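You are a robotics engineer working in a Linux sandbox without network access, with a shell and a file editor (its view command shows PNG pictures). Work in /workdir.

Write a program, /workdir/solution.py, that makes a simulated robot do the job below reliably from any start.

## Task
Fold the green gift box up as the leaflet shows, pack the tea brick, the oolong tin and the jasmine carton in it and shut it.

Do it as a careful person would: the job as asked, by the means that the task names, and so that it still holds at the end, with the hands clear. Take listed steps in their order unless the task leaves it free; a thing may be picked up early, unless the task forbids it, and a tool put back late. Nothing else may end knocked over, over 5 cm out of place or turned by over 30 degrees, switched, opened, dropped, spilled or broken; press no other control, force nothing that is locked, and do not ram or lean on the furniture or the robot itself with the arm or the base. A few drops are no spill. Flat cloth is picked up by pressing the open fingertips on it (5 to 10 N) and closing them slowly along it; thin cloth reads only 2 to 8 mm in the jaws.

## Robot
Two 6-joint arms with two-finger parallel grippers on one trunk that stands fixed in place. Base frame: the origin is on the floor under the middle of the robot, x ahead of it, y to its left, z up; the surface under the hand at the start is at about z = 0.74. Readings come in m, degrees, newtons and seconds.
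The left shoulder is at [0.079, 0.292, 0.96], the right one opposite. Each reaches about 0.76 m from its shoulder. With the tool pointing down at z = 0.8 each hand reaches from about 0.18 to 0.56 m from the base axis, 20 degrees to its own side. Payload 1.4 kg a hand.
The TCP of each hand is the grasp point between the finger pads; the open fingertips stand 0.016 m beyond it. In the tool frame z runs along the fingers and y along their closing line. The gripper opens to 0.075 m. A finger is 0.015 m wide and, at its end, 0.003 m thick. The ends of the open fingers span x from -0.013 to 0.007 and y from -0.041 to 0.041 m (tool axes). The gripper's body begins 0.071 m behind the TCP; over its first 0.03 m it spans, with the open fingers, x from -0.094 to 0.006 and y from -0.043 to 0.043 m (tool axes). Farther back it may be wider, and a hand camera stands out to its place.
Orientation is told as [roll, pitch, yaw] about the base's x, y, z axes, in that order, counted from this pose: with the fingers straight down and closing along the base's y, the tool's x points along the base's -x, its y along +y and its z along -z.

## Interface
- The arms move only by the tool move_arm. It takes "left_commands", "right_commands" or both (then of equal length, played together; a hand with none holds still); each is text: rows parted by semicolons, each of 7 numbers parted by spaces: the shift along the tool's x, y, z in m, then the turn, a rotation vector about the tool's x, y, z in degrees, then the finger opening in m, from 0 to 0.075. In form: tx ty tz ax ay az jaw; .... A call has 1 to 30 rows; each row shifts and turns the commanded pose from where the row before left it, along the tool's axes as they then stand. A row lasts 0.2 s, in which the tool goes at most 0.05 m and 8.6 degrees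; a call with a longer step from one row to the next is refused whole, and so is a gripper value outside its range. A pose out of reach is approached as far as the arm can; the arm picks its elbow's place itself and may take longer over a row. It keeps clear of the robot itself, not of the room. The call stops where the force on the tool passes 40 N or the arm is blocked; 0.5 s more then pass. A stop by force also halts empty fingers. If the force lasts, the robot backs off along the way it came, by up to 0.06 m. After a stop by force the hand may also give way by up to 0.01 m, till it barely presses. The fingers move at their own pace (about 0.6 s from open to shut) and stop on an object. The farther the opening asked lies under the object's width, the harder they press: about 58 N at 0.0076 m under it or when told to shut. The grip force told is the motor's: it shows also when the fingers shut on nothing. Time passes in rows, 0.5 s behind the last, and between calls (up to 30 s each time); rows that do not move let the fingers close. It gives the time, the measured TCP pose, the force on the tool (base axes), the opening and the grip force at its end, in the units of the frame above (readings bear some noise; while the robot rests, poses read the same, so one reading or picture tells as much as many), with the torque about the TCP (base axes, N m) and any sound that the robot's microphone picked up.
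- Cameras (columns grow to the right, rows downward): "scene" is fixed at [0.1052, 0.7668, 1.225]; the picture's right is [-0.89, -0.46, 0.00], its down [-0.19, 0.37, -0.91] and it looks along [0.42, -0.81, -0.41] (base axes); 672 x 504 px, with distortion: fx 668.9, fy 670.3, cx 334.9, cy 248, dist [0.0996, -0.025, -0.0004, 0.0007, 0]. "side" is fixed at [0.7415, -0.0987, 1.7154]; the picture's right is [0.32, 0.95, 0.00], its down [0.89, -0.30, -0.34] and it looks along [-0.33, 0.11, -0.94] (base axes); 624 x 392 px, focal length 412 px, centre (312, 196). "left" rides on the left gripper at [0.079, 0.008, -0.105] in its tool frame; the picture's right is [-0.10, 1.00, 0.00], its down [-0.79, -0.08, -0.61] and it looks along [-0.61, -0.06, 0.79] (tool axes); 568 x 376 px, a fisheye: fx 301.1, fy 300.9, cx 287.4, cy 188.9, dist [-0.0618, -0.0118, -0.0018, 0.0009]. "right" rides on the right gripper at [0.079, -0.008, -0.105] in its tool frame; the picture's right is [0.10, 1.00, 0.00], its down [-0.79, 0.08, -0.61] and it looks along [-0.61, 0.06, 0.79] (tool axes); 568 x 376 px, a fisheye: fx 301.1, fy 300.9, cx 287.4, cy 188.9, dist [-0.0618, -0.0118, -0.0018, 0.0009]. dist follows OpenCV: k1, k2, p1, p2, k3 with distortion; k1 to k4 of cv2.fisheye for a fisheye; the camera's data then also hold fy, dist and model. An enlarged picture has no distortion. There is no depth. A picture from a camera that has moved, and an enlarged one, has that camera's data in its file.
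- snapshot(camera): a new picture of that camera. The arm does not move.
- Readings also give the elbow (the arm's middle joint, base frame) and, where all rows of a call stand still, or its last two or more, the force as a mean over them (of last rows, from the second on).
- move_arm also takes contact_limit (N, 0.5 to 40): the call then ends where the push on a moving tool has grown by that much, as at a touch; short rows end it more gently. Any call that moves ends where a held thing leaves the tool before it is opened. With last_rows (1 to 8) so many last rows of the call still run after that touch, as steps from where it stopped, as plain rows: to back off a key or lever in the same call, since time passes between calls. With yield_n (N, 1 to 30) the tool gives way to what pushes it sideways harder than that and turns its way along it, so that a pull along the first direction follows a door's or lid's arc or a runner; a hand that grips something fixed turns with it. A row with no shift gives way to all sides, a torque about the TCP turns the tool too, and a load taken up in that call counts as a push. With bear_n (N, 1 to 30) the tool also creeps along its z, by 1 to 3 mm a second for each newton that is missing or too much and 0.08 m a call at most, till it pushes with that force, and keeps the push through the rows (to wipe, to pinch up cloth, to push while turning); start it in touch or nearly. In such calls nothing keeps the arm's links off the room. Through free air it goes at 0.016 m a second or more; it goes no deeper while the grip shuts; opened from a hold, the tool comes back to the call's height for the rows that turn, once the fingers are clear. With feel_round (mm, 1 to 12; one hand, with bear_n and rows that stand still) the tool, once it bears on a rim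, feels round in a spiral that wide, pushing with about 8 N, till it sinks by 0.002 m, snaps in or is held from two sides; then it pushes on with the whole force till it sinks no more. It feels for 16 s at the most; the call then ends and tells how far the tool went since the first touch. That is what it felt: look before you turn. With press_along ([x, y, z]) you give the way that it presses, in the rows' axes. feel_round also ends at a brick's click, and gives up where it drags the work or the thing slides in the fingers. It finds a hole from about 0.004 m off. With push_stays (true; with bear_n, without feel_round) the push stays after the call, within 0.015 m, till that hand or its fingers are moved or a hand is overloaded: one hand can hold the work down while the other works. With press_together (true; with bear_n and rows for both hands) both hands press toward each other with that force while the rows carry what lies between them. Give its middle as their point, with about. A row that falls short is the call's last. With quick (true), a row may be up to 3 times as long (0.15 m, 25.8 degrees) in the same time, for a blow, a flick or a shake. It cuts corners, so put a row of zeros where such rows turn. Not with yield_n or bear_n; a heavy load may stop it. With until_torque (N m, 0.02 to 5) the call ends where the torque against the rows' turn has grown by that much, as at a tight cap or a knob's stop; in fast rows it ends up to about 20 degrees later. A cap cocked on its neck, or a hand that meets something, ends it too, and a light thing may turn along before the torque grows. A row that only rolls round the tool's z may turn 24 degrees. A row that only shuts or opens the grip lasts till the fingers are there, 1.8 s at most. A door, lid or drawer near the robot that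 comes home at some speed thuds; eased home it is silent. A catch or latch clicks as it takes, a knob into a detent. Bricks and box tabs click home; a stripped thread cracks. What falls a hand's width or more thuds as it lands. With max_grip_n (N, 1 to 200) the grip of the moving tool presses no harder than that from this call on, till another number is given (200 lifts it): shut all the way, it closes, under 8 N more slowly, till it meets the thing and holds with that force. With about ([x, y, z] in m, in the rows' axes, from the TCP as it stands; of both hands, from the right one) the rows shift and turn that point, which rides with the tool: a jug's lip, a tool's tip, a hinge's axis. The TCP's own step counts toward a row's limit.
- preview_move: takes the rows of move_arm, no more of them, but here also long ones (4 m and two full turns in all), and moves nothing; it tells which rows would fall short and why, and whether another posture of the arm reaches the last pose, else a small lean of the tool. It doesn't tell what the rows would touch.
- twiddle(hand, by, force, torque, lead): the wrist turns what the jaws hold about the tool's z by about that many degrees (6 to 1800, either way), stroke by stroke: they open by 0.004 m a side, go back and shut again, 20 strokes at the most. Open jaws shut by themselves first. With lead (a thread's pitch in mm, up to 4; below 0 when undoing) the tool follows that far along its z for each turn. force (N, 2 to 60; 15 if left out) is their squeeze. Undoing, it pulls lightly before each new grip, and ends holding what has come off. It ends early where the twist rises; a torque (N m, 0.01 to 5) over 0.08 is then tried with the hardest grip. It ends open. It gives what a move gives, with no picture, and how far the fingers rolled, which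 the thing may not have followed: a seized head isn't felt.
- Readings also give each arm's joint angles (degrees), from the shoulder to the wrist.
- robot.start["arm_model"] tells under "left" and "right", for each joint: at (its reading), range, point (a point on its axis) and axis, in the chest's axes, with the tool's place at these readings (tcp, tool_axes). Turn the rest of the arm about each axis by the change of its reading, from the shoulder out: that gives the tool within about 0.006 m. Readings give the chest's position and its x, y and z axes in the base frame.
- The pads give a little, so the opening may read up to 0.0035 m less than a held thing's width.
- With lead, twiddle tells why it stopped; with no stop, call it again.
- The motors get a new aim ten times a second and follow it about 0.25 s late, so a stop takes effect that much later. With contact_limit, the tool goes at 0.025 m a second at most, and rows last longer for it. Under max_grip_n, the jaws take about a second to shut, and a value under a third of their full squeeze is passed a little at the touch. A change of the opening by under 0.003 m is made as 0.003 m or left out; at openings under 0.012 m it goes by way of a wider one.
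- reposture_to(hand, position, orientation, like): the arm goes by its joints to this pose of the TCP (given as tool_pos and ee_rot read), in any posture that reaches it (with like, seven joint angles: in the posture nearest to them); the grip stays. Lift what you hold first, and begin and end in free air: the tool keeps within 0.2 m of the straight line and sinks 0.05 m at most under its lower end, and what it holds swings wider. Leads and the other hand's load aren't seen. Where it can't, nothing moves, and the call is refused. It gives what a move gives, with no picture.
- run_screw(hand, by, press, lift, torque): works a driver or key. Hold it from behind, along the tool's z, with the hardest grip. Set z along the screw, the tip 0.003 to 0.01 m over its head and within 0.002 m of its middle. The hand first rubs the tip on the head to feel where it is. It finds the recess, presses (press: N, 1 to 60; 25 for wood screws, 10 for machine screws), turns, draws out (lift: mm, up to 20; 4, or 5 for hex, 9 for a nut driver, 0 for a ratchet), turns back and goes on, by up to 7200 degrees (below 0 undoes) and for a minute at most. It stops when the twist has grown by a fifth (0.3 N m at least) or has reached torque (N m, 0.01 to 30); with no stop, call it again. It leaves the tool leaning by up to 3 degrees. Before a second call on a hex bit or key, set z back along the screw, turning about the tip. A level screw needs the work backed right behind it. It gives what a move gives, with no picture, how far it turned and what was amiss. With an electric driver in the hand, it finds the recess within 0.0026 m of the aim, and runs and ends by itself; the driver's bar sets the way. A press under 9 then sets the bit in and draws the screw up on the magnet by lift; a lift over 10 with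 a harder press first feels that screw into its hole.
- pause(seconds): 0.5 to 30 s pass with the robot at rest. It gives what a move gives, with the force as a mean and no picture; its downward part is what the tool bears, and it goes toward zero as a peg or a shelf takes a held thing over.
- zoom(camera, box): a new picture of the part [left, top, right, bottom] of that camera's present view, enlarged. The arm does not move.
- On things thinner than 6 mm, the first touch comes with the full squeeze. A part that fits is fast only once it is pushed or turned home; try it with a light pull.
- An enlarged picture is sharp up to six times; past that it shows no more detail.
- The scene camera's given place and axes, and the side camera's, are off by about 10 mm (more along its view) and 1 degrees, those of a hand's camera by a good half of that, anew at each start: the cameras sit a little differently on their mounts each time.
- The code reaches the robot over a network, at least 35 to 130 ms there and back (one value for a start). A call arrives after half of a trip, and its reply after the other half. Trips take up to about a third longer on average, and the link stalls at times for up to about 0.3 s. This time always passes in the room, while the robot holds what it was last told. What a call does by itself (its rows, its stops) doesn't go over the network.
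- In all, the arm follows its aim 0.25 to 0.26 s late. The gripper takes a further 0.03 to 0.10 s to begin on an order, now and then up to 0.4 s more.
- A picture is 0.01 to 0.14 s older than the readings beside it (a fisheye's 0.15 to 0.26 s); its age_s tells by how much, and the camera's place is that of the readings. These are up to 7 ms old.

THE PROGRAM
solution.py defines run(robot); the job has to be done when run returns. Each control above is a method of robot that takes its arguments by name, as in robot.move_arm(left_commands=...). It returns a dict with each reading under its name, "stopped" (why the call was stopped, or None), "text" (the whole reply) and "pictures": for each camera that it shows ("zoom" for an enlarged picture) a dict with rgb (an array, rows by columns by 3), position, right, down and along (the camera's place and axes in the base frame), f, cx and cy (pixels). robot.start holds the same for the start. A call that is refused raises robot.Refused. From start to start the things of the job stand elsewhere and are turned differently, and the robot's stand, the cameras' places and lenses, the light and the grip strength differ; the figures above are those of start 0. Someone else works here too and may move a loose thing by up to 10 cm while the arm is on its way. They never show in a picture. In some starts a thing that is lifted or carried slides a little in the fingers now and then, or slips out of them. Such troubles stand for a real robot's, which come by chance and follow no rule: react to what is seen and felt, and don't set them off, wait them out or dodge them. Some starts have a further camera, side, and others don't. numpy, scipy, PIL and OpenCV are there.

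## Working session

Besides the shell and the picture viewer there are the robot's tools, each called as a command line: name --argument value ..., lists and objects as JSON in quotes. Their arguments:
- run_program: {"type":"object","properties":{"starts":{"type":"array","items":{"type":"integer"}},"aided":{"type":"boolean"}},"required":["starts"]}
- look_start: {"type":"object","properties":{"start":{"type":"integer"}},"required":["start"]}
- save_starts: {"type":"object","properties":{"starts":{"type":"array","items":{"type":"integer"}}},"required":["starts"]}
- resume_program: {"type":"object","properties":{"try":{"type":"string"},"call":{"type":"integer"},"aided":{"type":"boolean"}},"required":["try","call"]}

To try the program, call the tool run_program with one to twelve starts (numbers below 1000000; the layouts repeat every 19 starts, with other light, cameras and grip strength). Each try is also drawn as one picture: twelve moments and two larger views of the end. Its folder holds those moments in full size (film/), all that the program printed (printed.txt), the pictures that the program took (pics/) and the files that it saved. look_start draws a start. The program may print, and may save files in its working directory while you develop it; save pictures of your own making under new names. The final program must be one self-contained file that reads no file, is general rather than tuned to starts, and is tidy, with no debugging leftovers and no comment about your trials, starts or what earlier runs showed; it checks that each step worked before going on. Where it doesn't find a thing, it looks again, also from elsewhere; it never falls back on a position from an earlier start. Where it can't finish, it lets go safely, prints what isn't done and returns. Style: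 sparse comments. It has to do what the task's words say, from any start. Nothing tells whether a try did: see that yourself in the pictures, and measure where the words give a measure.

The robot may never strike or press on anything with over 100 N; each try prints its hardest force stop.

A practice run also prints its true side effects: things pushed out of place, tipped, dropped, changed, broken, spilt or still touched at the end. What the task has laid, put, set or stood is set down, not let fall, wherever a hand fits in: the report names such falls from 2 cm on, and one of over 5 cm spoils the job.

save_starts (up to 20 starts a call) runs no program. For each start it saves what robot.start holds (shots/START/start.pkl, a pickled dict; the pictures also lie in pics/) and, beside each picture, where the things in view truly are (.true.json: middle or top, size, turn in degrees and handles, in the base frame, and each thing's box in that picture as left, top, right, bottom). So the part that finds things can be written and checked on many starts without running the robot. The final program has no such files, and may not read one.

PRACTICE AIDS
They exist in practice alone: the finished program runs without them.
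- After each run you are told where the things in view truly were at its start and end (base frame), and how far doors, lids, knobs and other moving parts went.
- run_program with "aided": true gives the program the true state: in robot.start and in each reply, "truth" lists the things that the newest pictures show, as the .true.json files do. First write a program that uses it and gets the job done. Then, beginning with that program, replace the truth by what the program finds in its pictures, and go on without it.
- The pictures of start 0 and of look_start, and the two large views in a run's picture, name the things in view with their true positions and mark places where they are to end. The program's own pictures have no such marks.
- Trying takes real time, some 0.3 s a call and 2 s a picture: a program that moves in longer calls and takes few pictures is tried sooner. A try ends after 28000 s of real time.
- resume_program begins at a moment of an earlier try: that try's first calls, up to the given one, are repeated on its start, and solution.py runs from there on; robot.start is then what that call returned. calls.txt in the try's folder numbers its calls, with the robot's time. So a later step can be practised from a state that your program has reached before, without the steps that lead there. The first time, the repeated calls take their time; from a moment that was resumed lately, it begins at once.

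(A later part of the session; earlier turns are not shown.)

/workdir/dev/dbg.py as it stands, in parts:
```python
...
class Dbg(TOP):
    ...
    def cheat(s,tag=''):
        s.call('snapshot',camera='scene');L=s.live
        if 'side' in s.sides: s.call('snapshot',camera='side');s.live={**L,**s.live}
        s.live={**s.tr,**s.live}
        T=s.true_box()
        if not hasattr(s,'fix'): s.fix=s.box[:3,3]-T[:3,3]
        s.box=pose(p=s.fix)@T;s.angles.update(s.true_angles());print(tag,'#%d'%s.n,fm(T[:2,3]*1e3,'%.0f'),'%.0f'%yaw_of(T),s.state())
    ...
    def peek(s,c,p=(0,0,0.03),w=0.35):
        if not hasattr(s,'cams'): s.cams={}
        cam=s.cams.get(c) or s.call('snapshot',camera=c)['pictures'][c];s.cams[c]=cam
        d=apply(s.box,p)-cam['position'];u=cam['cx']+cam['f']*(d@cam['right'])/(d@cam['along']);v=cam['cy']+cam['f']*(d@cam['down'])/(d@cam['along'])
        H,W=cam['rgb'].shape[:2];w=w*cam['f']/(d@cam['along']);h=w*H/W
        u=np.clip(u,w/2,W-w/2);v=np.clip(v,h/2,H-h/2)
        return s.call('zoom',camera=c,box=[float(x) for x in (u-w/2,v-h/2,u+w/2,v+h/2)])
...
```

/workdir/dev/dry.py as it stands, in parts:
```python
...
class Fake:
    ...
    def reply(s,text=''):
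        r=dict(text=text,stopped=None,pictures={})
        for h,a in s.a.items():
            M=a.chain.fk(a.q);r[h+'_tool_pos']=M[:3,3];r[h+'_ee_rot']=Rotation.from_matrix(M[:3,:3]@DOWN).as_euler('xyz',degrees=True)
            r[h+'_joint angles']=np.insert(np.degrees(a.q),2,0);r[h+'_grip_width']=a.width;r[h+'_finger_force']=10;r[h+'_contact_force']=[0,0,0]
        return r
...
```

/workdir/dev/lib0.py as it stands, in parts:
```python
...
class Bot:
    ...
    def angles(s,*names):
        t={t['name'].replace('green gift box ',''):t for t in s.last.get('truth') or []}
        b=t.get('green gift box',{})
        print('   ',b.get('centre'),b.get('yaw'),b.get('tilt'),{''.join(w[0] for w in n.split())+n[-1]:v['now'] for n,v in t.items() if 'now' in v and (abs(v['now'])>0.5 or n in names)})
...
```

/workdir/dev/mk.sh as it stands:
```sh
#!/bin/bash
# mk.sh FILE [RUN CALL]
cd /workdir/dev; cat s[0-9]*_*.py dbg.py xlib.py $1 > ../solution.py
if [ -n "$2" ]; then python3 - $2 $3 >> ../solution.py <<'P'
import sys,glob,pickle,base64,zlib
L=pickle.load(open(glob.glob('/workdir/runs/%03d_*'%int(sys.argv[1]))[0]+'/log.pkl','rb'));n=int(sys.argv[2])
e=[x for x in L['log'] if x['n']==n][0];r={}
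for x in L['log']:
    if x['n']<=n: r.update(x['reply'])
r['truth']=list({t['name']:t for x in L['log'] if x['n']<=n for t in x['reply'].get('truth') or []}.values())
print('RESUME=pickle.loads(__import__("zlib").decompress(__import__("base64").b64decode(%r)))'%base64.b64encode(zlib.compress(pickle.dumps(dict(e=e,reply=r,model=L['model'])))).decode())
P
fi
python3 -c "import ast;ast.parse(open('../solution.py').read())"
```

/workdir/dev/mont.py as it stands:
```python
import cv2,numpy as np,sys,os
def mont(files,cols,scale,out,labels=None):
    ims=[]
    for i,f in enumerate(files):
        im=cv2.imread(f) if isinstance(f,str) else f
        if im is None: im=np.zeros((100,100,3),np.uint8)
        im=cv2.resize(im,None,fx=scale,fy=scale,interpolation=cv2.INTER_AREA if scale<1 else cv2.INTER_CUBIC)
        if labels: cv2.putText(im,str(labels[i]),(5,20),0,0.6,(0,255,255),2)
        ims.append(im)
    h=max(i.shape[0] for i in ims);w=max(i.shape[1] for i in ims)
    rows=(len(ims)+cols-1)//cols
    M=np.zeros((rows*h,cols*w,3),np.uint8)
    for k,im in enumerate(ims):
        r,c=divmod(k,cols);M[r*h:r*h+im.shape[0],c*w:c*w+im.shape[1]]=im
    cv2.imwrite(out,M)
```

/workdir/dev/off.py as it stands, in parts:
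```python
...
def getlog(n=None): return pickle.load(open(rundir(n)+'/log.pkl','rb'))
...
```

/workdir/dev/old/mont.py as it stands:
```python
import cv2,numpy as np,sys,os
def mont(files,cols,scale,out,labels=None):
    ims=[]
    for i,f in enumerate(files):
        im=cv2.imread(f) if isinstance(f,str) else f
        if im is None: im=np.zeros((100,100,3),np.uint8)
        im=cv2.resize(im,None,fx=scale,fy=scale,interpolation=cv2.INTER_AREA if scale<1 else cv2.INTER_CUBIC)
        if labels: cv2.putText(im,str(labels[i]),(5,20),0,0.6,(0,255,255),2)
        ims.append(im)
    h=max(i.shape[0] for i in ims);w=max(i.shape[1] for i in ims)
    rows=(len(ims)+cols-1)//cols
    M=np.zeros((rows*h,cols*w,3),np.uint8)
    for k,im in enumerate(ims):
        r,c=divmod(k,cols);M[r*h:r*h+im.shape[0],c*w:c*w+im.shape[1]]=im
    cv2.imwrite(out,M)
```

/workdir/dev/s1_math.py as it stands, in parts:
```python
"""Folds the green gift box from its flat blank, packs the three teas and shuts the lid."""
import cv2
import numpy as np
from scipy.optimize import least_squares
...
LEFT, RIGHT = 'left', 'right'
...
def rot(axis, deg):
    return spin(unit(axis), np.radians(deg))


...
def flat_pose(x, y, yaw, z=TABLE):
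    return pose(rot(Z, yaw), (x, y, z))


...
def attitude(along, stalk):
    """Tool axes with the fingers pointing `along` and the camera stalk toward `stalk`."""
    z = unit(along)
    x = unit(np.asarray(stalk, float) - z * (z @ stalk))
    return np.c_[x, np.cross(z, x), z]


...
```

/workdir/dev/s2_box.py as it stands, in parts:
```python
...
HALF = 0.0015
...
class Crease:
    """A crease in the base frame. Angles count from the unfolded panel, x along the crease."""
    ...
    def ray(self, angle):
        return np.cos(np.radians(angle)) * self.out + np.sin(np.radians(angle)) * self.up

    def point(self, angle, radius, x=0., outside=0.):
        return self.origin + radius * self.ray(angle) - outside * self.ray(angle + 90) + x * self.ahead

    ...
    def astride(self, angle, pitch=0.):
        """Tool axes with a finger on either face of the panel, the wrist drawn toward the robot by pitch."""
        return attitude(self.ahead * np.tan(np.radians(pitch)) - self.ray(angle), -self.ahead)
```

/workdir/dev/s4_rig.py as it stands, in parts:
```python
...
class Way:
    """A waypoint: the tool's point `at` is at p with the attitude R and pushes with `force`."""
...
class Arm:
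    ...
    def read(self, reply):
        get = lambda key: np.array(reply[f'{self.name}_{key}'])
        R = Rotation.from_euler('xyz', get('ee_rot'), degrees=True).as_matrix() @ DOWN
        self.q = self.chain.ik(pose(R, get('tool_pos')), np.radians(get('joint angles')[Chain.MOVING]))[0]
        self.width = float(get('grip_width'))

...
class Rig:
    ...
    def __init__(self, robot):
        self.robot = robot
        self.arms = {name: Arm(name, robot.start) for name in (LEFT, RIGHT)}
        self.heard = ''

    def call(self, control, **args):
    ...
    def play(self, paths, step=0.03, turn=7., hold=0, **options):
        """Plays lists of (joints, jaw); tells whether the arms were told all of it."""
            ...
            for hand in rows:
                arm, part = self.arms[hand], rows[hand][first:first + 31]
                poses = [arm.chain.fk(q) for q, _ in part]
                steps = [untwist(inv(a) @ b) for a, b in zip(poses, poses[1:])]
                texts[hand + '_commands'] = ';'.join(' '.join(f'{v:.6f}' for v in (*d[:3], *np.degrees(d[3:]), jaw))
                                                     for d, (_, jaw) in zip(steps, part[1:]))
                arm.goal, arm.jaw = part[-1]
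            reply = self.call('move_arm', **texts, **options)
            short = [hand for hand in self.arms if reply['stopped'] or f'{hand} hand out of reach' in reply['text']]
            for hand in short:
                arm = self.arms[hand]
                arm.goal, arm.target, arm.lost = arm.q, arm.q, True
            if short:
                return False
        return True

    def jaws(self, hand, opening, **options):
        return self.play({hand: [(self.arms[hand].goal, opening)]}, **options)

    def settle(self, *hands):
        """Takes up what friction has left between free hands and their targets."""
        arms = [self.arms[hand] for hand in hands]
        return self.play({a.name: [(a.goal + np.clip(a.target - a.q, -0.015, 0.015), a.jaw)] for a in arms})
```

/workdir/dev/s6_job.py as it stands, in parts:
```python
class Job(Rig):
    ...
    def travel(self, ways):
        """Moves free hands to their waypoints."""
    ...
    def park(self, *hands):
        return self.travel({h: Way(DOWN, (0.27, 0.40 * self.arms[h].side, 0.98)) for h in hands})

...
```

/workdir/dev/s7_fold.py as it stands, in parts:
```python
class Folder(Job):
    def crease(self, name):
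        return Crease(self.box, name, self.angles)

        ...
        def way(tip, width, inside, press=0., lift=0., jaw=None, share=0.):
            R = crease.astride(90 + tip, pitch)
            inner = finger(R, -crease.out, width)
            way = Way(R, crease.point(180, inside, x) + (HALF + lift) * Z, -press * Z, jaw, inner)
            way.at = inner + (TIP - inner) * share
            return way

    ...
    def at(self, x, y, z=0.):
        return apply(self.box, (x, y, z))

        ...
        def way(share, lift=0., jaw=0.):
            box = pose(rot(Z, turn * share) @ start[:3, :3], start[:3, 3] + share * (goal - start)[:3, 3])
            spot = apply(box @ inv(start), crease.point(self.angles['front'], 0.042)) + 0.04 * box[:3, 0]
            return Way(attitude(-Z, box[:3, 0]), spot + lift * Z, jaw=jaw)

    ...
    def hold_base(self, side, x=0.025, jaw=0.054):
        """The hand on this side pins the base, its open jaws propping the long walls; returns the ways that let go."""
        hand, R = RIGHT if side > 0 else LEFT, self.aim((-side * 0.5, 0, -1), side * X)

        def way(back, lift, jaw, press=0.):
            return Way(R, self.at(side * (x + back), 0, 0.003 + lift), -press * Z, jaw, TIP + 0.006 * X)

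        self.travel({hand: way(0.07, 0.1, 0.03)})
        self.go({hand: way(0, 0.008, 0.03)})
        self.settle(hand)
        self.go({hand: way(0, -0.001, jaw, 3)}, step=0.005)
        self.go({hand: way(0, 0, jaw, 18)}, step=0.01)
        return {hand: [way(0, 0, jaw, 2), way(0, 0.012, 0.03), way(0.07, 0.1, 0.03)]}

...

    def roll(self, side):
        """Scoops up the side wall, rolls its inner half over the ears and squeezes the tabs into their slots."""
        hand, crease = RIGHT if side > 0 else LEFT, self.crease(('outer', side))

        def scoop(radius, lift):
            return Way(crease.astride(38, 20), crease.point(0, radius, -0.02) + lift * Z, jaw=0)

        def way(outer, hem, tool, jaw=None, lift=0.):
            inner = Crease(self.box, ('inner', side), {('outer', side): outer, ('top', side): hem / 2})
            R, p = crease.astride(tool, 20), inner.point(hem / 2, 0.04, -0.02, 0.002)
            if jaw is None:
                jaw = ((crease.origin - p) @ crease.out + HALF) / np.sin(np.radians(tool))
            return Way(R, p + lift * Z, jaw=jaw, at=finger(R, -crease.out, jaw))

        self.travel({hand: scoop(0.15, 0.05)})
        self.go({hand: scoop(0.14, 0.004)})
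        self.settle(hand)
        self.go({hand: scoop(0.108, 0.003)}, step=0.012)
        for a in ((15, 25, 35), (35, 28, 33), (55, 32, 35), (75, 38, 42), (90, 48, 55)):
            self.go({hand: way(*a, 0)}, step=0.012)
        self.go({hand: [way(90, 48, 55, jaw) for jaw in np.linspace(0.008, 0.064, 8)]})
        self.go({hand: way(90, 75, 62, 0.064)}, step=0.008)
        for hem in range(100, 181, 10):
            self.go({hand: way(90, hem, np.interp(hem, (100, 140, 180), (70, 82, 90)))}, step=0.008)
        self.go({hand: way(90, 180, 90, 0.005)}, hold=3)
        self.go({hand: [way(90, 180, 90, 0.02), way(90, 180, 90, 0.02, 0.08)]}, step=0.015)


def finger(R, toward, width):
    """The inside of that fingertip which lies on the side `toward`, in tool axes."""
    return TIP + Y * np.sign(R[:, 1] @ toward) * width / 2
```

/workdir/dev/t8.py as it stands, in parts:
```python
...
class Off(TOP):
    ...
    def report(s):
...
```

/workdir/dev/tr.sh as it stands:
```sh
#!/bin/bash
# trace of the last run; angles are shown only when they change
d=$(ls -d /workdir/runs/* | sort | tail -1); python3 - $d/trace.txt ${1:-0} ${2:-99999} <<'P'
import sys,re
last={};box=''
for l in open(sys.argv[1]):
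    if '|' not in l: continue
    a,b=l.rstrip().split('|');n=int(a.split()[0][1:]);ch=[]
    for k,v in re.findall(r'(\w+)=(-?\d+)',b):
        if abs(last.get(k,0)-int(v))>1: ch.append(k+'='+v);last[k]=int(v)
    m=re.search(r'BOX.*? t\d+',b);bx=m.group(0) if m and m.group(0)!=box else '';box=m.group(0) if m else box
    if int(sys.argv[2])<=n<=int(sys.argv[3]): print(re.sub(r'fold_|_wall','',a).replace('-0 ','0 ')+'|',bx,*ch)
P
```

```bash
cd /workdir/dev; ./tr.sh
```

```text
#262 main:931 r 185 -42 100 f 0 0 0 g30 |  back=78 front=75 Lfe=90 Rbe=88 Rfe=84 tuck=10
#263 pinch:679 r 184 -39 5 f 0 0 1 g75 | 
#264 pinch:680 r 184 -39 5 f 0 0 1 g75 | 
#265 pinch:681 r 190 -43 -2 f 3 0 -20 g75 | 
#266 pinch:682 r 188 -43 -1 f 2 0 -20 g66 | BOX 3 0 1 y0 t0
#267 pinch:685 r 186 -42 6 f 3 0 -19 g66 |  Rinn=7 Rtop=7
#268 pinch:685 r 185 -42 8 f 3 1 -19 g66 |  Rinn=10 Rtop=9
#270 pinch:690 r 189 -41 13 f 0 0 -2 g75 | 
#271 pinch:691 r 183 -40 79 f 0 0 3 g75 | BOX 2 0 1 y-1 t0
#274 main:931 r 183 -40 99 f 0 0 1 g75 | 
#275 pinch:679 r 183 -38 7 f 0 0 -1 g75 | 
#276 pinch:680 r 184 -39 5 f 0 0 0 g75 | 
#277 pinch:681 r 189 -42 -1 f 3 0 -20 g75 | 
#278 pinch:682 r 185 -43 -1 f 3 0 -20 g68 | 
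#279 pinch:685 r 183 -42 6 f 4 1 -18 g68 |  Rinn=7 Rtop=7
#280 pinch:685 r 183 -42 16 f 2 1 -18 g55 |  Rinn=33
#282 pinch:690 r 191 -42 25 f -1 0 -2 g75 |  Rinn=14
#283 pinch:691 r 185 -40 80 f 0 0 3 g75 | BOX -3 -0 -0 y0 t0
#286 main:931 r 184 -40 100 f 0 0 1 g75 | 
#287 pinch:679 r 185 -38 6 f 0 0 -1 g75 | 
#288 pinch:680 r 183 -38 6 f 0 0 -1 g75 | 
#289 pinch:681 r 189 -42 -1 f 3 0 -21 g75 | 
#290 pinch:682 r 187 -42 -1 f 2 0 -21 g65 | BOX 3 0 1 y0 t0
#291 pinch:685 r 187 -42 6 f 3 0 -19 g59 |  Rinn=27
#292 pinch:685 r 184 -42 15 f 2 0 -19 g53 | BOX 3 -1 1 y0 t0 Rinn=49
#294 pinch:690 r 193 -41 24 f -1 0 -2 g75 |  Rinn=24
#295 pinch:691 r 185 -40 79 f 0 0 3 g75 | BOX -3 1 1 y-1 t0
#298 park:590 r 407 -89 240 f 0 0 0 g75 | 
```

```bash
cd /workdir/dev; cat > x8.py <<'P'
def main(b):
    b.cheat()
    up=b.hold_base(-1,.045,.04)
    go=b.go
    def g(w,**k):
        r=go(w,**k)
        if b.n in (312,314,316,319,322,325): b.peek('side',(.08,0,.04),.3)
        return r
    b.go=g
    b.roll(1);b.go=go
    b.go(up);b.park(LEFT,RIGHT);b.cheat();b.peek('scene');b.peek('side')
P
sed -i 's/if b.n in (312,314,316,319,322,325): /k0[0]+=1\n        if k0[0] in (5,7,8,10,14,17): /; s/    go=b.go$/    go=b.go;k0=[0]/' x8.py
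./mk.sh x8.py 46 300; python3 dry.py
```

```text
dry: 3 lines []
```

resume_program --try "046_start1" --call 300 --aided true

```text
start 1: the program ran to its end; ended at 590 s after 43 calls; force stops 0; side effects: none; picture: runs/047_start1/film.png
truly, at the start (base frame, m): green gift box middle [0.416, -0.169, 0.741], turned 175.0 degrees; tea brick middle [0.422, 0.198, 0.75], turned -94.0 degrees; green gift box inside top [0.415, -0.173, 0.743], turned 175.0 degrees; oolong tin middle [0.396, 0.279, 0.751], turned -149.0 degrees; jasmine carton middle [0.462, -0.5, 0.751], turned 97.0 degrees; green gift box right back ear middle [0.296, -0.241, 0.741], turned to 0.0 degrees (shut 90.0, open 0.0); green gift box right outer wall middle [0.294, -0.159, 0.741], turned to -0.0 degrees (shut 90.0, open 0.0); green gift box back wall middle [0.409, -0.252, 0.741], turned to -0.0 degrees (shut 90.0, open 0.0); green gift box right lid wing middle [0.299, -0.325, 0.741], turned to 0.0 degrees (shut 90.0, open 0.0); green gift box right wall top middle [0.261, -0.156, 0.741], turned to 0.0 degrees (shut 90.0, open 0.0); green gift box right inner wall middle [0.23, -0.153, 0.741], turned to 0.0 degrees (shut 90.0, open 0.0); green gift box lid middle [0.402, -0.333, 0.741], turned to -0.0 degrees (shut 90.0, open 0.0); green gift box right front ear middle [0.309, -0.078, 0.741], turned to -0.0 degrees (shut 90.0, open 0.0); green gift box front wall middle [0.423, -0.087, 0.741], turned to 0.0 degrees (shut 90.0, open 0.0); green gift box tuck flap middle [0.395, -0.41, 0.741], turned to -0.0 degrees (shut 90.0, open 0.0); green gift box left back ear middle [0.522, -0.26, 0.741], turned to 0.0 degrees (shut 90.0, open 0.0)
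truly, at the end (base frame, m): green gift box middle [0.214, -0.318, 0.794], turned -81.0 degrees; tea brick middle [0.303, 0.249, 0.75], turned -135.0 degrees; oolong tin middle [0.396, 0.279, 0.751], turned -149.0 degrees; jasmine carton middle [0.462, -0.5, 0.751], turned 97.0 degrees; green gift box right front ear middle [0.251, -0.406, 0.837], turned to 83.7 degrees (shut 90.0, open 0.0); green gift box front wall middle [0.229, -0.316, 0.859], turned to 78.2 degrees (shut 90.0, open 0.0); green gift box right inner wall middle [0.296, -0.414, 0.809], turned to 71.6 degrees (shut 90.0, open 0.0); green gift box right wall top middle [0.281, -0.439, 0.805], turned to 21.5 degrees (shut 90.0, open 0.0); green gift box right outer wall middle [0.253, -0.425, 0.799], turned to 51.9 degrees (shut 90.0, open 0.0); green gift box right back ear middle [0.266, -0.402, 0.765], turned to 86.5 degrees (shut 90.0, open 0.0); green gift box left front ear middle [0.223, -0.221, 0.837], turned to 79.6 degrees (shut 90.0, open 0.0); green gift box right lid wing middle [0.351, -0.402, 0.742], turned to 0.2 degrees (shut 90.0, open 0.0); green gift box back wall middle [0.254, -0.312, 0.742], turned to 77.7 degrees (shut 90.0, open 0.0); green gift box lid middle [0.335, -0.3, 0.742], turned to 0.1 degrees (shut 90.0, open 0.0); green gift box left back ear middle [0.239, -0.221, 0.765], turned to 84.8 degrees (shut 90.0, open 0.0); green gift box left outer wall middle [0.198, -0.197, 0.795], turned to 4.6 degrees (shut 90.0, open 0.0)
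truly, parts that move: green gift box right back ear turns from 90 (shut) to 0 (open) degrees: 0 at the start, 0 to 106.5 on the way, 86.5 at the end; green gift box right outer wall turns from 90 (shut) to 0 (open) degrees: -0 at the start, -0.2 to 93.4 on the way, 51.9 at the end; green gift box back wall turns from 90 (shut) to 0 (open) degrees: -0 at the start, -0 to 78.7 on the way, 77.7 at the end; green gift box right lid wing turns from 90 (shut) to 0 (open) degrees: 0 at the start, 0 to 0.2 on the way, 0.2 at the end; green gift box right wall top turns from 90 (shut) to 0 (open) degrees: 0 at the start, -0.6 to 49.5 on the way, 21.5 at the end; green gift box right inner wall turns from 90 (shut) to 0 (open) degrees: 0 at the start, -0.6 to 127.6 on the way, 71.6 at the end; green gift box lid turns from 90 (shut) to 0 (open) degrees: -0 at the start, -1 to 0.1 on the way, 0.1 at the end; green gift box right front ear turns from 90 (shut) to 0 (open) degrees: -0 at the start, -0 to 103.3 on the way, 83.7 at the end
 #302 373 9 -92 back=78 front=75 Lbe=85 Lfe=90 Rbe=88 Rfe=84 Rinn=24 tuck=10
TEXT #331 ['stopped in row 1 (right hand): the held thing left the tool; the commanded pose is now the measured one']
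 #340 214 -318 -81 BOX 0 0 53 y0 t78 back=78 front=78 Lbe=85 Lfe=80 Lout=6 Rbe=86 Rfe=84 Rinn=72 Rout=52 Rtop=22 tuck=10
```

```bash
cd /workdir/dev; ./tr.sh;  cat > z.py <<'P'
# montage of the zooms (or other kind) of a run: z.py RUN KIND COLS SCALE [slice]
import sys,glob,os
from mont import *
a=sys.argv[1:]+[None]*5
d=sorted(glob.glob('/workdir/runs/*'),key=lambda s:int(os.path.basename(s).split('_')[0]))[-1] if a[0]=='.' else glob.glob(f'/workdir/runs/{int(a[0]):03d}_*')[0]
f=sorted(glob.glob(d+'/pics/*%s.png'%a[1]),key=lambda s:int(os.path.basename(s).split('_')[0]))
if a[4]: f=eval('f['+a[4]+']')
ims=[(255*(cv2.imread(x)/255.)**0.7).astype(np.uint8) for x in f]
mont(ims,int(a[2]),float(a[3]),'/workdir/view/a.png',[os.path.basename(x)[:-4] for x in f]);print(d,len(f))
P
python3 z.py . zoom 3 0.65
```

```text
#303 hold_base:802 l -110 2 107 f 0 0 -1 g30 |  back=78 front=75 Lbe=85 Lfe=90 Rbe=88 tuck=10
#304 hold_base:803 l -40 2 16 f 0 0 -1 g30 |  Rfe=84
#305 hold_base:804 l -38 -1 13 f 0 0 -1 g30 | 
#306 hold_base:805 l -44 -3 2 f 1 0 -2 g40 | 
#307 hold_base:806 l -46 -5 -1 f 0 0 -16 g40 | 
#308 roll:843 r 243 -21 51 f 0 0 0 g0 |  Rinn=24
#309 g:933 r 232 -22 7 f 0 -1 0 g0 | 
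#310 roll:845 r 233 -22 3 f 1 -1 0 g0 | 
#311 g:933 r 200 -24 2 f 2 -1 1 g0 | 
#312 g:933 r 189 -20 39 f 2 -1 2 g0 |  Rinn=32 Rout=10 Rtop=4
#313 g:933 r 167 -20 69 f 2 -1 2 g0 |  Rinn=37 Rout=28 Rtop=7
#314 g:933 r 133 -21 91 f 3 -2 2 g0 |  Rinn=41 Rout=48 Rtop=9
#317 g:933 r 96 -21 99 f 1 -1 1 g0 |  Rinn=38 Rout=74 Rtop=7
#318 g:933 r 64 -20 93 f 0 0 0 g0 |  Rbe=90 Rfe=90 Rinn=41 Rout=90 Rtop=9
#320 g:933 r 82 -19 81 f 1 0 0 g64 | 
#322 g:933 r 75 -19 68 f 0 0 -1 g64 |  Rinn=59 Rtop=14
#323 g:933 r 69 -19 55 f -1 0 -2 g50 |  Rbe=106 Rfe=103 Rinn=80 Rout=93
#325 g:933 r 70 -18 50 f -1 0 -3 g47 |  Rinn=92 Rtop=12
#326 g:933 r 71 -18 45 f -1 1 -3 g44 |  Rbe=103 Rfe=101 Rinn=103
#327 g:933 r 73 -18 39 f -1 0 -3 g39 |  Rbe=100 Rfe=98 Rinn=115
#328 g:933 r 76 -18 35 f -1 0 -3 g34 |  Rbe=91 Rfe=91 Rinn=126 Rout=91 Rtop=10
#330 g:933 r 79 -18 34 f -1 1 -5 g29 |  Rinn=128 Rtop=15
#331 g:933 r 83 -17 34 f 0 0 0 g24 STOP |  Rinn=124 Rtop=27
#332 g:933 r 83 -17 33 f -1 2 -8 g19 |  Rtop=34
#334 g:933 r 85 -16 32 f -1 2 -8 g15 |  front=77 Rtop=40
#335 g:933 r 86 -17 32 f -1 2 -8 g10 | BOX -2 -0 -0 y1 t0 Rtop=50
#336 g:933 r 86 -18 90 f 3 -2 7 g18 | BOX 12 -3 28 y0 t17 Lout=18 Rinn=121 Rtop=38
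#337 main:939 l -111 -2 101 f 1 0 2 g30 | BOX 13 -14 30 y-1 t16 Lfe=80 Lout=6 Rbe=89 Rfe=89 Rinn=117 Rtop=33
#338 park:590 l -390 -117 239 f 0 0 1 g30 r 410 -88 244 f 0 0 -3 g19 | BOX 332 -147 53 y11 t78 Rbe=86 Rfe=84 Rinn=72 Rout=52 Rtop=22
/workdir/runs/047_start1 8
```

View /workdir/view/a.png

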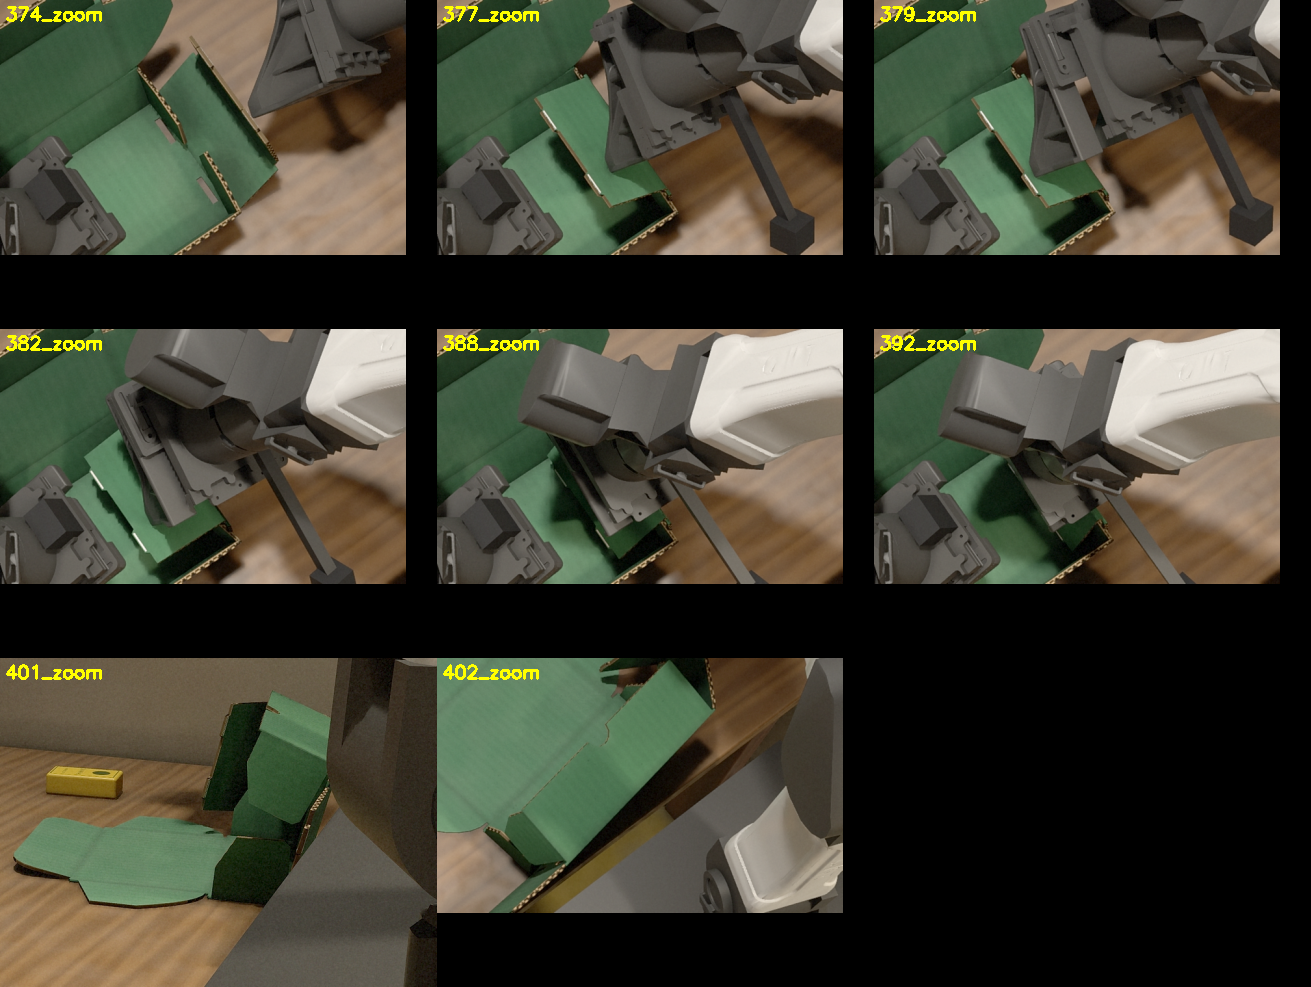

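```bash
cd /workdir/dev
python3 - <<'P'
from off import *
L=getlog(47)['log']
for e in L:
    if 328<=e['n']<=336 and e['control']=='move_arm':
        r=e['reply'];print(e['n'],r['left_contact_force'],r['left_tool_pos'],r['right_contact_force'],r['right_finger_force'],r['right_grip_width'],r['stopped'])
P
```

```text
328 [-0.3, -0.7, 14.7] [0.3686, 0.0623, 0.7572] [-1.0, -2.1, 2.9] 0.8 0.0338 None
330 [0.1, -1.8, 14.1] [0.3687, 0.0623, 0.7572] [-1.1, -2.8, 5.7] 5.6 0.0289 None
331 [0.3, -1.4, -1.0] [0.3721, 0.0572, 0.7607] [0.7, 0.7, -1.1] 9.8 0.0236 stopped in row 1 (right hand): the held thing left the tool; the commanded pose is now the measured one
332 [-1.3, -0.8, 0.3] [0.372, 0.0575, 0.7605] [-2.0, -3.1, 8.4] 20.8 0.0194 None
334 [-1.1, -0.1, 0.0] [0.372, 0.0575, 0.7605] [-7.0, -4.9, 9.6] 41.8 0.0152 None
335 [-0.7, 0.0, 0.1] [0.372, 0.0576, 0.7604] [-3.1, -3.6, 8.9] 43.9 0.0103 None
336 [-2.0, 0.3, 5.0] [0.3744, 0.0493, 0.7707] [4.8, 4.8, -8.0] 4.2 0.0182 None
```

```bash
cd /workdir/dev; python3 - <<'P'
s=open('s4_rig.py').read()
s=s.replace("""            short = [hand for hand in self.arms if""","""            if 'left the tool' in (reply['stopped'] or '') and not self.carrying:
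                row = first + int(re.search(r'row (\\d+)', reply['stopped'])[1])
                rest = {hand: rows[hand][row:] if hand in rows else [(arm.goal, arm.jaw)] for hand, arm in self.arms.items()}
                for arm in self.arms.values():
                    arm.goal = arm.q
                return self.play(rest, step, turn, **options)
            short = [hand for hand in self.arms if""")
s=s.replace("        self.heard = ''\n","        self.heard, self.carrying = '', False\n")
open('s4_rig.py','w').write(s)
s=open('s1_math.py').read()
s=s.replace('import cv2\n','import re\n\nimport cv2\n',1)
open('s1_math.py','w').write(s)
s=open('s7_fold.py').read()
a=s.index('        def way(outer, hem');b=s.index('\n\ndef finger(')
s=s[:a]+'''        def way(outer, top, inner, tool, jaw=None, radius=0.04, force=0., lift=0.):
            fold = Crease(self.box, ('inner', side), {('outer', side): outer, ('top', side): top})
            R, p = crease.astride(tool, 20), fold.point(inner, radius, -0.02, 0.002)
            if jaw is None:
                jaw = ((crease.origin - p) @ crease.out + HALF) / np.sin(np.radians(tool))
            return Way(R, p + lift * Z, force * fold.ray(inner + 70), jaw, finger(R, -crease.out, jaw))

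        self.travel({hand: scoop(0.15, 0.05)})
        self.go({hand: scoop(0.14, 0.004)})
        self.settle(hand)
        self.go({hand: scoop(0.108, 0.003)}, step=0.012)
        self.go({hand: [way(15, 4, 25, 35, 0), way(35, 7, 28, 33, 0), way(55, 8, 30, 35, 0, 0.033), way(75, 8, 30, 38, 0, 0.022),
                        way(90, 8, 30, 42, 0, 0.013)]}, step=0.012)
        self.settle(hand)
        for force in (3, 5, 7, 9, 11, 13):
            self.go({hand: way(90, 10, 35, 42, 0, 0.012, force)}, step=0.012)
        self.go({hand: [way(90, 25, 30, 50, 0, 0.014), way(90, 25, 30, 55, 0)]}, step=0.012)
        self.go({hand: [way(90, 25, 30, 55, jaw) for jaw in np.linspace(0.008, 0.064, 8)]})
        self.go({hand: way(90, 45, 35, 62, 0.064)}, step=0.008)
        for hem in range(100, 181, 10):
            top = min(hem - 40, 90)
            self.go({hand: way(90, top, hem - top, np.interp(hem, (100, 140, 180), (70, 82, 90)), force=3)}, step=0.008)
        self.go({hand: way(90, 90, 90, 90, 0.003, force=3)}, hold=3)
        self.go({hand: way(90, 90, 90, 90, 0.02)}, hold=2)
'''+s[b:]
open('s7_fold.py','w').write(s)
P
cat > x8.py <<'P'
def main(b):
    b.cheat()
    up=b.hold_base(-1,.045,.04)
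    b.roll(1);b.peek('scene');b.peek('side');print([l for l in b.heard.split('\n') if 'click' in l or 'sound' in l or 'heard' in l])
P
sed -i 's/self.go({hand: way(0, 0, jaw, 18)}, step=0.01)/self.go({hand: way(0, 0, jaw, 21)}, step=0.01)/' s7_fold.py
./mk.sh x8.py 46 285; python3 dry.py
```

```text
dry: 3 lines []
```

resume_program --try "046_start1" --call 285 --aided true

```text
start 1: the program crashed; ended at 561 s after 28 calls; force stops 0; side effects: gift box right side is still touched; gift box right inner is still touched; picture: runs/048_start1/film.png
truly, at the start (base frame, m): green gift box middle [0.416, -0.169, 0.741], turned 175.0 degrees; tea brick middle [0.422, 0.198, 0.75], turned -94.0 degrees; green gift box inside top [0.415, -0.173, 0.743], turned 175.0 degrees; oolong tin middle [0.396, 0.279, 0.751], turned -149.0 degrees; jasmine carton middle [0.462, -0.5, 0.751], turned 97.0 degrees; green gift box right back ear middle [0.296, -0.241, 0.741], turned to 0.0 degrees (shut 90.0, open 0.0); green gift box right outer wall middle [0.294, -0.159, 0.741], turned to -0.0 degrees (shut 90.0, open 0.0); green gift box back wall middle [0.409, -0.252, 0.741], turned to -0.0 degrees (shut 90.0, open 0.0); green gift box right lid wing middle [0.299, -0.325, 0.741], turned to 0.0 degrees (shut 90.0, open 0.0); green gift box right wall top middle [0.261, -0.156, 0.741], turned to 0.0 degrees (shut 90.0, open 0.0); green gift box right inner wall middle [0.23, -0.153, 0.741], turned to 0.0 degrees (shut 90.0, open 0.0); green gift box lid middle [0.402, -0.333, 0.741], turned to -0.0 degrees (shut 90.0, open 0.0); green gift box right front ear middle [0.309, -0.078, 0.741], turned to -0.0 degrees (shut 90.0, open 0.0); green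 gift box front wall middle [0.423, -0.087, 0.741], turned to 0.0 degrees (shut 90.0, open 0.0); green gift box tuck flap middle [0.395, -0.41, 0.741], turned to -0.0 degrees (shut 90.0, open 0.0); green gift box left back ear middle [0.522, -0.26, 0.741], turned to 0.0 degrees (shut 90.0, open 0.0)
truly, at the end (base frame, m): green gift box middle [0.372, 0.007, 0.742], turned -91.0 degrees; tea brick middle [0.304, 0.249, 0.75], turned -135.0 degrees; green gift box inside top [0.376, 0.007, 0.743], turned -91.0 degrees; oolong tin middle [0.396, 0.279, 0.751], turned -149.0 degrees; jasmine carton middle [0.462, -0.5, 0.751], turned 97.0 degrees; green gift box right front ear middle [0.331, -0.082, 0.775], turned to 89.4 degrees (shut 90.0, open 0.0); green gift box right inner wall middle [0.371, -0.067, 0.782], turned to 118.0 degrees (shut 90.0, open 0.0); green gift box right outer wall middle [0.371, -0.086, 0.771], turned to 89.7 degrees (shut 90.0, open 0.0); green gift box right wall top middle [0.371, -0.084, 0.803], turned to 27.8 degrees (shut 90.0, open 0.0); green gift box left front ear middle [0.334, 0.098, 0.775], turned to 89.6 degrees (shut 90.0, open 0.0); green gift box left back ear middle [0.412, 0.099, 0.774], turned to 85.2 degrees (shut 90.0, open 0.0); green gift box right back ear middle [0.409, -0.083, 0.775], turned to 89.4 degrees (shut 90.0, open 0.0); green gift box left outer wall middle [0.374, 0.13, 0.742], turned to 0.1 degrees (shut 90.0, open 0.0); green gift box front wall middle [0.31, 0.008, 0.769], turned to 73.4 degrees (shut 90.0, open 0.0); green gift box back wall middle [0.434, 0.007, 0.77], turned to 74.5 degrees (shut 90.0, open 0.0); green gift box left wall top middle [0.374, 0.162, 0.742], turned to -0.0 degrees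 (shut 90.0, open 0.0)
truly, parts that move: green gift box right back ear turns from 90 (shut) to 0 (open) degrees: 0 at the start, 0 to 128.7 on the way, 89.4 at the end; green gift box right outer wall turns from 90 (shut) to 0 (open) degrees: -0 at the start, -0.2 to 98.1 on the way, 89.7 at the end; green gift box back wall turns from 90 (shut) to 0 (open) degrees: -0 at the start, -0 to 78.6 on the way, 74.5 at the end; green gift box right lid wing turns from 90 (shut) to 0 (open) degrees: 0 at the start, 0 to 0.2 on the way, 0.2 at the end; green gift box right wall top turns from 90 (shut) to 0 (open) degrees: 0 at the start, -0.6 to 27.9 on the way, 27.8 at the end; green gift box right inner wall turns from 90 (shut) to 0 (open) degrees: 0 at the start, -0.6 to 122.6 on the way, 118 at the end; green gift box lid turns from 90 (shut) to 0 (open) degrees: -0 at the start, -1 to -0 on the way, -0.7 at the end; green gift box right front ear turns from 90 (shut) to 0 (open) degrees: -0 at the start, -0 to 122.3 on the way, 89.4 at the end
 #287 372 6 -91 back=78 front=75 Lbe=85 Lfe=90 Rbe=87 Rfe=84 Rinn=14 tuck=10
TEXT #313 ['stopped in row 1 (right hand): the held thing left the tool; the commanded pose is now the measured one']
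Traceback (most recent call last):
  File "solution.py", line 938, in run
    try: main(b)
         ~~~~^^^
  File "solution.py", line 944, in main
    b.roll(1);b.peek('scene');b.peek('side');print([l for l in b.heard.split('\n') if 'click' in l or 'sound' in l or 'heard' in l])
    ~~~~~~^^^
  File "solution.py", line 865, in roll
    self.go({hand: way(90, top, hem - top, np.interp(hem, (100, 140, 180), (70, 82, 90)), force=3)}, step=0.008)
    ~~~~~~~^^^^^^^^^^^^^^^^^^^^^^^^^^^^^^^^^^^^^^^^^^^^^^^^^^^^^^^^^^^^^^^^^^^^^^^^^^^^^^^^^^^^^^^^^^^^^^^^^^^^^
  File "solution.py", line 438, in go
    return self.play(paths, **options)
           ~~~~~~~~~^^^^^^^^^^^^^^^^^^
  File "solution.py", line 898, in play
    ok=super().play(paths,**k);f=__import__('sys')._getframe(1)
  File "solution.py", line 469, in play
    return self.play(rest, step, turn, **options)
           ~~~~~~~~~^^^^^^^^^^^^^^^^^^^^^^^^^^^^^
TypeError: Dbg.play() takes 2 positional arguments but 4 were given
```

```bash
cd /workdir/dev; ./tr.sh
```

```text
#288 hold_base:810 l -109 2 108 f 0 0 -1 g30 |  Lbe=85 Lfe=90 Rbe=87 Rfe=84 Rinn=14
#289 hold_base:811 l -38 1 15 f 0 0 -1 g30 |  back=78 front=75
#290 hold_base:812 l -40 2 15 f 0 0 -1 g30 | 
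#291 hold_base:813 l -44 -3 1 f 0 0 -2 g40 | 
#292 hold_base:814 l -46 -5 -1 f 0 -1 -18 g40 | 
#293 roll:851 r 242 -22 51 f 1 -1 1 g0 | 
#294 roll:852 r 232 -20 6 f 2 -2 1 g0 | 
#295 roll:853 r 233 -19 5 f 2 -2 1 g0 | 
#296 roll:854 r 201 -22 2 f 1 -1 1 g0 |  Rinn=17 Rtop=2
#297 roll:855 r 87 -22 76 f 0 0 0 g0 |  Rbe=101 Rfe=99 Rinn=20 Rout=92 Rtop=7
#298 roll:857 r 87 -22 76 f 0 0 0 g0 |  Rbe=103
#299 roll:859 r 85 -22 75 f -3 0 -1 g0 |  Rbe=108 Rfe=104 Rout=94
#300 roll:859 r 83 -23 75 f -3 -1 -1 g0 |  Rbe=111 Rfe=106 Rinn=22 Rtop=9
#301 roll:859 r 83 -23 75 f -4 -1 -1 g0 |  Rbe=115 Rfe=109
#302 roll:859 r 81 -23 75 f -4 -1 -1 g0 |  Rbe=121 Rfe=112 Rinn=24 Rtop=12
#303 roll:859 r 80 -23 75 f -5 -1 -1 g0 |  Rbe=124 Rfe=116 Rout=96
#304 roll:859 r 75 -26 77 f -4 -2 -1 g0 |  back=76 Rbe=129 Rfe=120
#305 roll:860 r 71 -24 80 f -2 0 1 g0 |  back=74 front=72 Rfe=122 Rinn=27 Rout=98
#306 roll:861 r 80 -19 79 f -1 1 -2 g64 |  Rbe=106 Rfe=105 Rinn=33 Rout=94
#307 roll:862 r 71 -19 64 f 0 0 -2 g64 |  Rinn=53 Rtop=17
#308 roll:865 r 71 -19 50 f 0 0 -3 g50 |  Rbe=102 Rfe=101 Rinn=84
#309 roll:865 r 73 -23 41 f 0 -1 -2 g50 |  Rbe=93 Rfe=93 Rinn=100 Rout=91
#310 roll:865 r 77 -24 33 f 1 0 -2 g45 |  Rbe=90 Rfe=89 Rinn=115 Rtop=15
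#311 roll:865 r 77 -24 30 f 1 0 -2 g41 |  Rinn=122
#312 roll:865 r 78 -23 30 f 1 1 -5 g36 | 
```

```bash
cd /workdir/dev; sed -i 's/return self.play(rest, step, turn, \*\*options)/return self.play(rest, step=step, turn=turn, **options)/' s4_rig.py
python3 - <<'P'
s=open('s7_fold.py').read()
a=s.index('    def roll(');b=s.index('\n\ndef finger(')
s=s[:a]+'''    def roll(self, side):
        """One hand tips the box by its front wall; the other gets under the side wall and rolls it into the slots."""
        hand, other = (RIGHT, LEFT)[::side]
        crease, front, rest = self.crease(('outer', side)), self.crease('front'), self.angles['front']

        def holder(angle, radius=0.03, jaw=0., tip=0., press=0.):
            across, heel = self.box[:3, 0] * side, self.at(0, 0.055)
            turn = rot(self.box[:3, 0], -tip)
            R = attitude(across * 0.5 - front.ray(angle), -across)
            return Way(turn @ R, heel + turn @ (front.point(angle, radius) - across * 0.045 - heel), -press * Z, jaw)

        def scoop(radius, lift):
            return Way(crease.astride(38, 20), crease.point(0, radius, -0.02) + lift * Z, jaw=0)

        def way(outer, top, inner, tool, jaw=None, radius=0.04, force=0., lift=0.):
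            fold = Crease(self.box, ('inner', side), {('outer', side): outer, ('top', side): top})
            R, p = crease.astride(tool, 20), fold.point(inner, radius, -0.02, 0.002)
            if jaw is None:
                jaw = ((crease.origin - p) @ crease.out + HALF) / np.sin(np.radians(tool))
            return Way(R, p + lift * Z, force * fold.ray(inner + 80), jaw, finger(R, -crease.out, jaw))

        self.travel({other: holder(rest, 0.09, 0.035), hand: scoop(0.15, 0.05)})
        self.go({other: holder(rest, jaw=0.035), hand: scoop(0.14, 0.004)})
        self.settle(hand, other)
        self.jaws(other, 0)
        self.go({other: [holder(90), holder(90, tip=13)]}, step=0.008)
        self.go({hand: scoop(0.11, 0.003)}, step=0.012)
        self.go({other: [holder(90, press=2), holder(90, press=14)]}, step=0.008)
        for a in ((15, 4, 4, 35, 0), (35, 7, 7, 33, 0), (55, 8, 8, 33, 0, 0.035), (75, 8, 8, 33, 0, 0.028), (90, 8, 8, 35, 0, 0.025),
                  (90, 20, 12, 38, 0, 0.025, 2), (90, 35, 12, 45, 0, 0.025, 3), (90, 45, 10, 55, 0, 0.04, 2)):
            self.go({hand: way(*a)}, step=0.012)
        self.go({hand: [way(90, 45, 10, 55, jaw, force=2) for jaw in np.linspace(0.008, 0.064, 8)]})
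        self.go({hand: way(90, 70, 10, 62, 0.064, force=2)}, step=0.008)
        for hem in range(100, 181, 10):
            self.go({hand: way(90, 90, hem - 90, np.interp(hem, (100, 140, 180), (70, 82, 90)), force=2)}, step=0.008)
        self.go({hand: way(90, 90, 90, 90, 0.003)}, hold=3)
        self.go({hand: way(90, 90, 90, 90, 0.02)}, hold=2)
'''+s[b:]
open('s7_fold.py','w').write(s)
P
cat > t10.py <<'P'
from t8 import *
ang={'front':90,'back':80}
for s in (-1,1): ang['front ear',s]=88;ang['back ear',s]=88
o=Off(flat_pose(.372,0,-90),ang)
o.roll(1);o.report()
P
python3 t10.py
cat > x8.py <<'P'
def main(b):
    b.cheat()
    b.roll(1);b.peek('scene');b.peek('side');print([l for l in b.heard.split('\n') if 'click' in l or 'sound' in l or 'heard' in l])
P
./mk.sh x8.py 45 259; python3 dry.py
```

```text
roll:188 l  mar J3:57 trunk 125 z 89/152 gap 9000 
roll:188 r  mar J5:34 trunk 60 z 48/57 gap 260 
roll:189 l  mar J3:52 trunk 125 z 29/92 gap 237 
roll:189 r  mar J5:34 trunk 73 z 2/11 gap 245 
roll:192 l  mar J4:51 trunk 125 z 29/92 gap 245 front:-1
roll:193 r  mar J3:35 trunk 73 z 1/10 gap 224 Rinn:-1
roll:194 l  mar J3:50 trunk 103 z 29/92 gap 218 front:-1
roll:197 r  mar J3:28 trunk 56 z 30/34 gap 49 
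roll:198 r  mar J3:36 trunk 57 z 49/99 gap 50 
roll:199 r  mar J3:40 trunk 56 z 38/93 gap 41 
roll:201 r  mar J3:44 trunk 55 z 18/84 gap 32 Rfe:1
roll:202 r  mar J3:55 trunk 60 z 18/84 gap 29 Rfe:-1
roll:203 r  mar J3:54 trunk 60 z 18/84 gap 37 Rfe:5
dry: 3 lines []
```

resume_program --try "045_start1" --call 259 --aided true

```text
start 1: the program ran to its end; ended at 526 s after 34 calls; force stops 0; side effects: gift box front is still touched; gift box right inner is still touched; picture: runs/049_start1/film.png
truly, at the start (base frame, m): green gift box middle [0.416, -0.169, 0.741], turned 175.0 degrees; tea brick middle [0.422, 0.198, 0.75], turned -94.0 degrees; green gift box inside top [0.415, -0.173, 0.743], turned 175.0 degrees; oolong tin middle [0.396, 0.279, 0.751], turned -149.0 degrees; jasmine carton middle [0.462, -0.5, 0.751], turned 97.0 degrees; green gift box right back ear middle [0.296, -0.241, 0.741], turned to 0.0 degrees (shut 90.0, open 0.0); green gift box right outer wall middle [0.294, -0.159, 0.741], turned to -0.0 degrees (shut 90.0, open 0.0); green gift box back wall middle [0.409, -0.252, 0.741], turned to -0.0 degrees (shut 90.0, open 0.0); green gift box right lid wing middle [0.299, -0.325, 0.741], turned to 0.0 degrees (shut 90.0, open 0.0); green gift box right wall top middle [0.261, -0.156, 0.741], turned to 0.0 degrees (shut 90.0, open 0.0); green gift box right inner wall middle [0.23, -0.153, 0.741], turned to 0.0 degrees (shut 90.0, open 0.0); green gift box lid middle [0.402, -0.333, 0.741], turned to -0.0 degrees (shut 90.0, open 0.0); green gift box right front ear middle [0.309, -0.078, 0.741], turned to -0.0 degrees (shut 90.0, open 0.0); green gift box front wall middle [0.423, -0.087, 0.741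], turned to 0.0 degrees (shut 90.0, open 0.0); green gift box tuck flap middle [0.395, -0.41, 0.741], turned to -0.0 degrees (shut 90.0, open 0.0); green gift box left back ear middle [0.522, -0.26, 0.741], turned to 0.0 degrees (shut 90.0, open 0.0)
truly, at the end (base frame, m): green gift box middle [0.372, 0.008, 0.742], turned -89.0 degrees; tea brick middle [0.303, 0.249, 0.75], turned -136.0 degrees; green gift box inside top [0.376, 0.008, 0.743], turned -89.0 degrees; oolong tin middle [0.396, 0.279, 0.751], turned -149.0 degrees; jasmine carton middle [0.462, -0.5, 0.751], turned 97.0 degrees; green gift box right front ear middle [0.344, -0.082, 0.769], turned to 89.4 degrees (shut 90.0, open 0.0); green gift box right inner wall middle [0.374, -0.073, 0.775], turned to 100.7 degrees (shut 90.0, open 0.0); green gift box right outer wall middle [0.374, -0.085, 0.771], turned to 89.1 degrees (shut 90.0, open 0.0); green gift box right wall top middle [0.374, -0.083, 0.801], turned to 66.9 degrees (shut 90.0, open 0.0); green gift box left front ear middle [0.341, 0.098, 0.769], turned to 89.8 degrees (shut 90.0, open 0.0); green gift box front wall middle [0.318, 0.007, 0.77], turned to 89.9 degrees (shut 90.0, open 0.0); green gift box right back ear middle [0.408, -0.081, 0.772], turned to 89.3 degrees (shut 90.0, open 0.0); green gift box left back ear middle [0.405, 0.101, 0.772], turned to 85.3 degrees (shut 90.0, open 0.0); green gift box left outer wall middle [0.37, 0.131, 0.745], turned to 6.9 degrees (shut 90.0, open 0.0); green gift box back wall middle [0.431, 0.009, 0.77], turned to 82.0 degrees (shut 90.0, open 0.0); green gift box left wall top middle [0.37, 0.163, 0.749], turned to 3.2 degrees (shut 90.0, open 0.0)
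truly, parts that move: green gift box right back ear turns from 90 (shut) to 0 (open) degrees: 0 at the start, 0 to 92.9 on the way, 89.3 at the end; green gift box right outer wall turns from 90 (shut) to 0 (open) degrees: -0 at the start, -0 to 90.5 on the way, 89.1 at the end; green gift box back wall turns from 90 (shut) to 0 (open) degrees: -0 at the start, -0 to 82 on the way, 82 at the end; green gift box right lid wing turns from 90 (shut) to 0 (open) degrees: 0 at the start, 0 to 0.2 on the way, 0.2 at the end; green gift box right wall top turns from 90 (shut) to 0 (open) degrees: 0 at the start, 0 to 76.6 on the way, 66.9 at the end; green gift box right inner wall turns from 90 (shut) to 0 (open) degrees: 0 at the start, 0 to 111 on the way, 100.7 at the end; green gift box lid turns from 90 (shut) to 0 (open) degrees: -0 at the start, -1 to -0 on the way, -1 at the end; green gift box right front ear turns from 90 (shut) to 0 (open) degrees: -0 at the start, -0 to 90.2 on the way, 89.4 at the end
 #261 372 5 -90 back=78 front=75 Lbe=85 Lfe=90 Rbe=88 Rfe=84 tuck=10
[]
```

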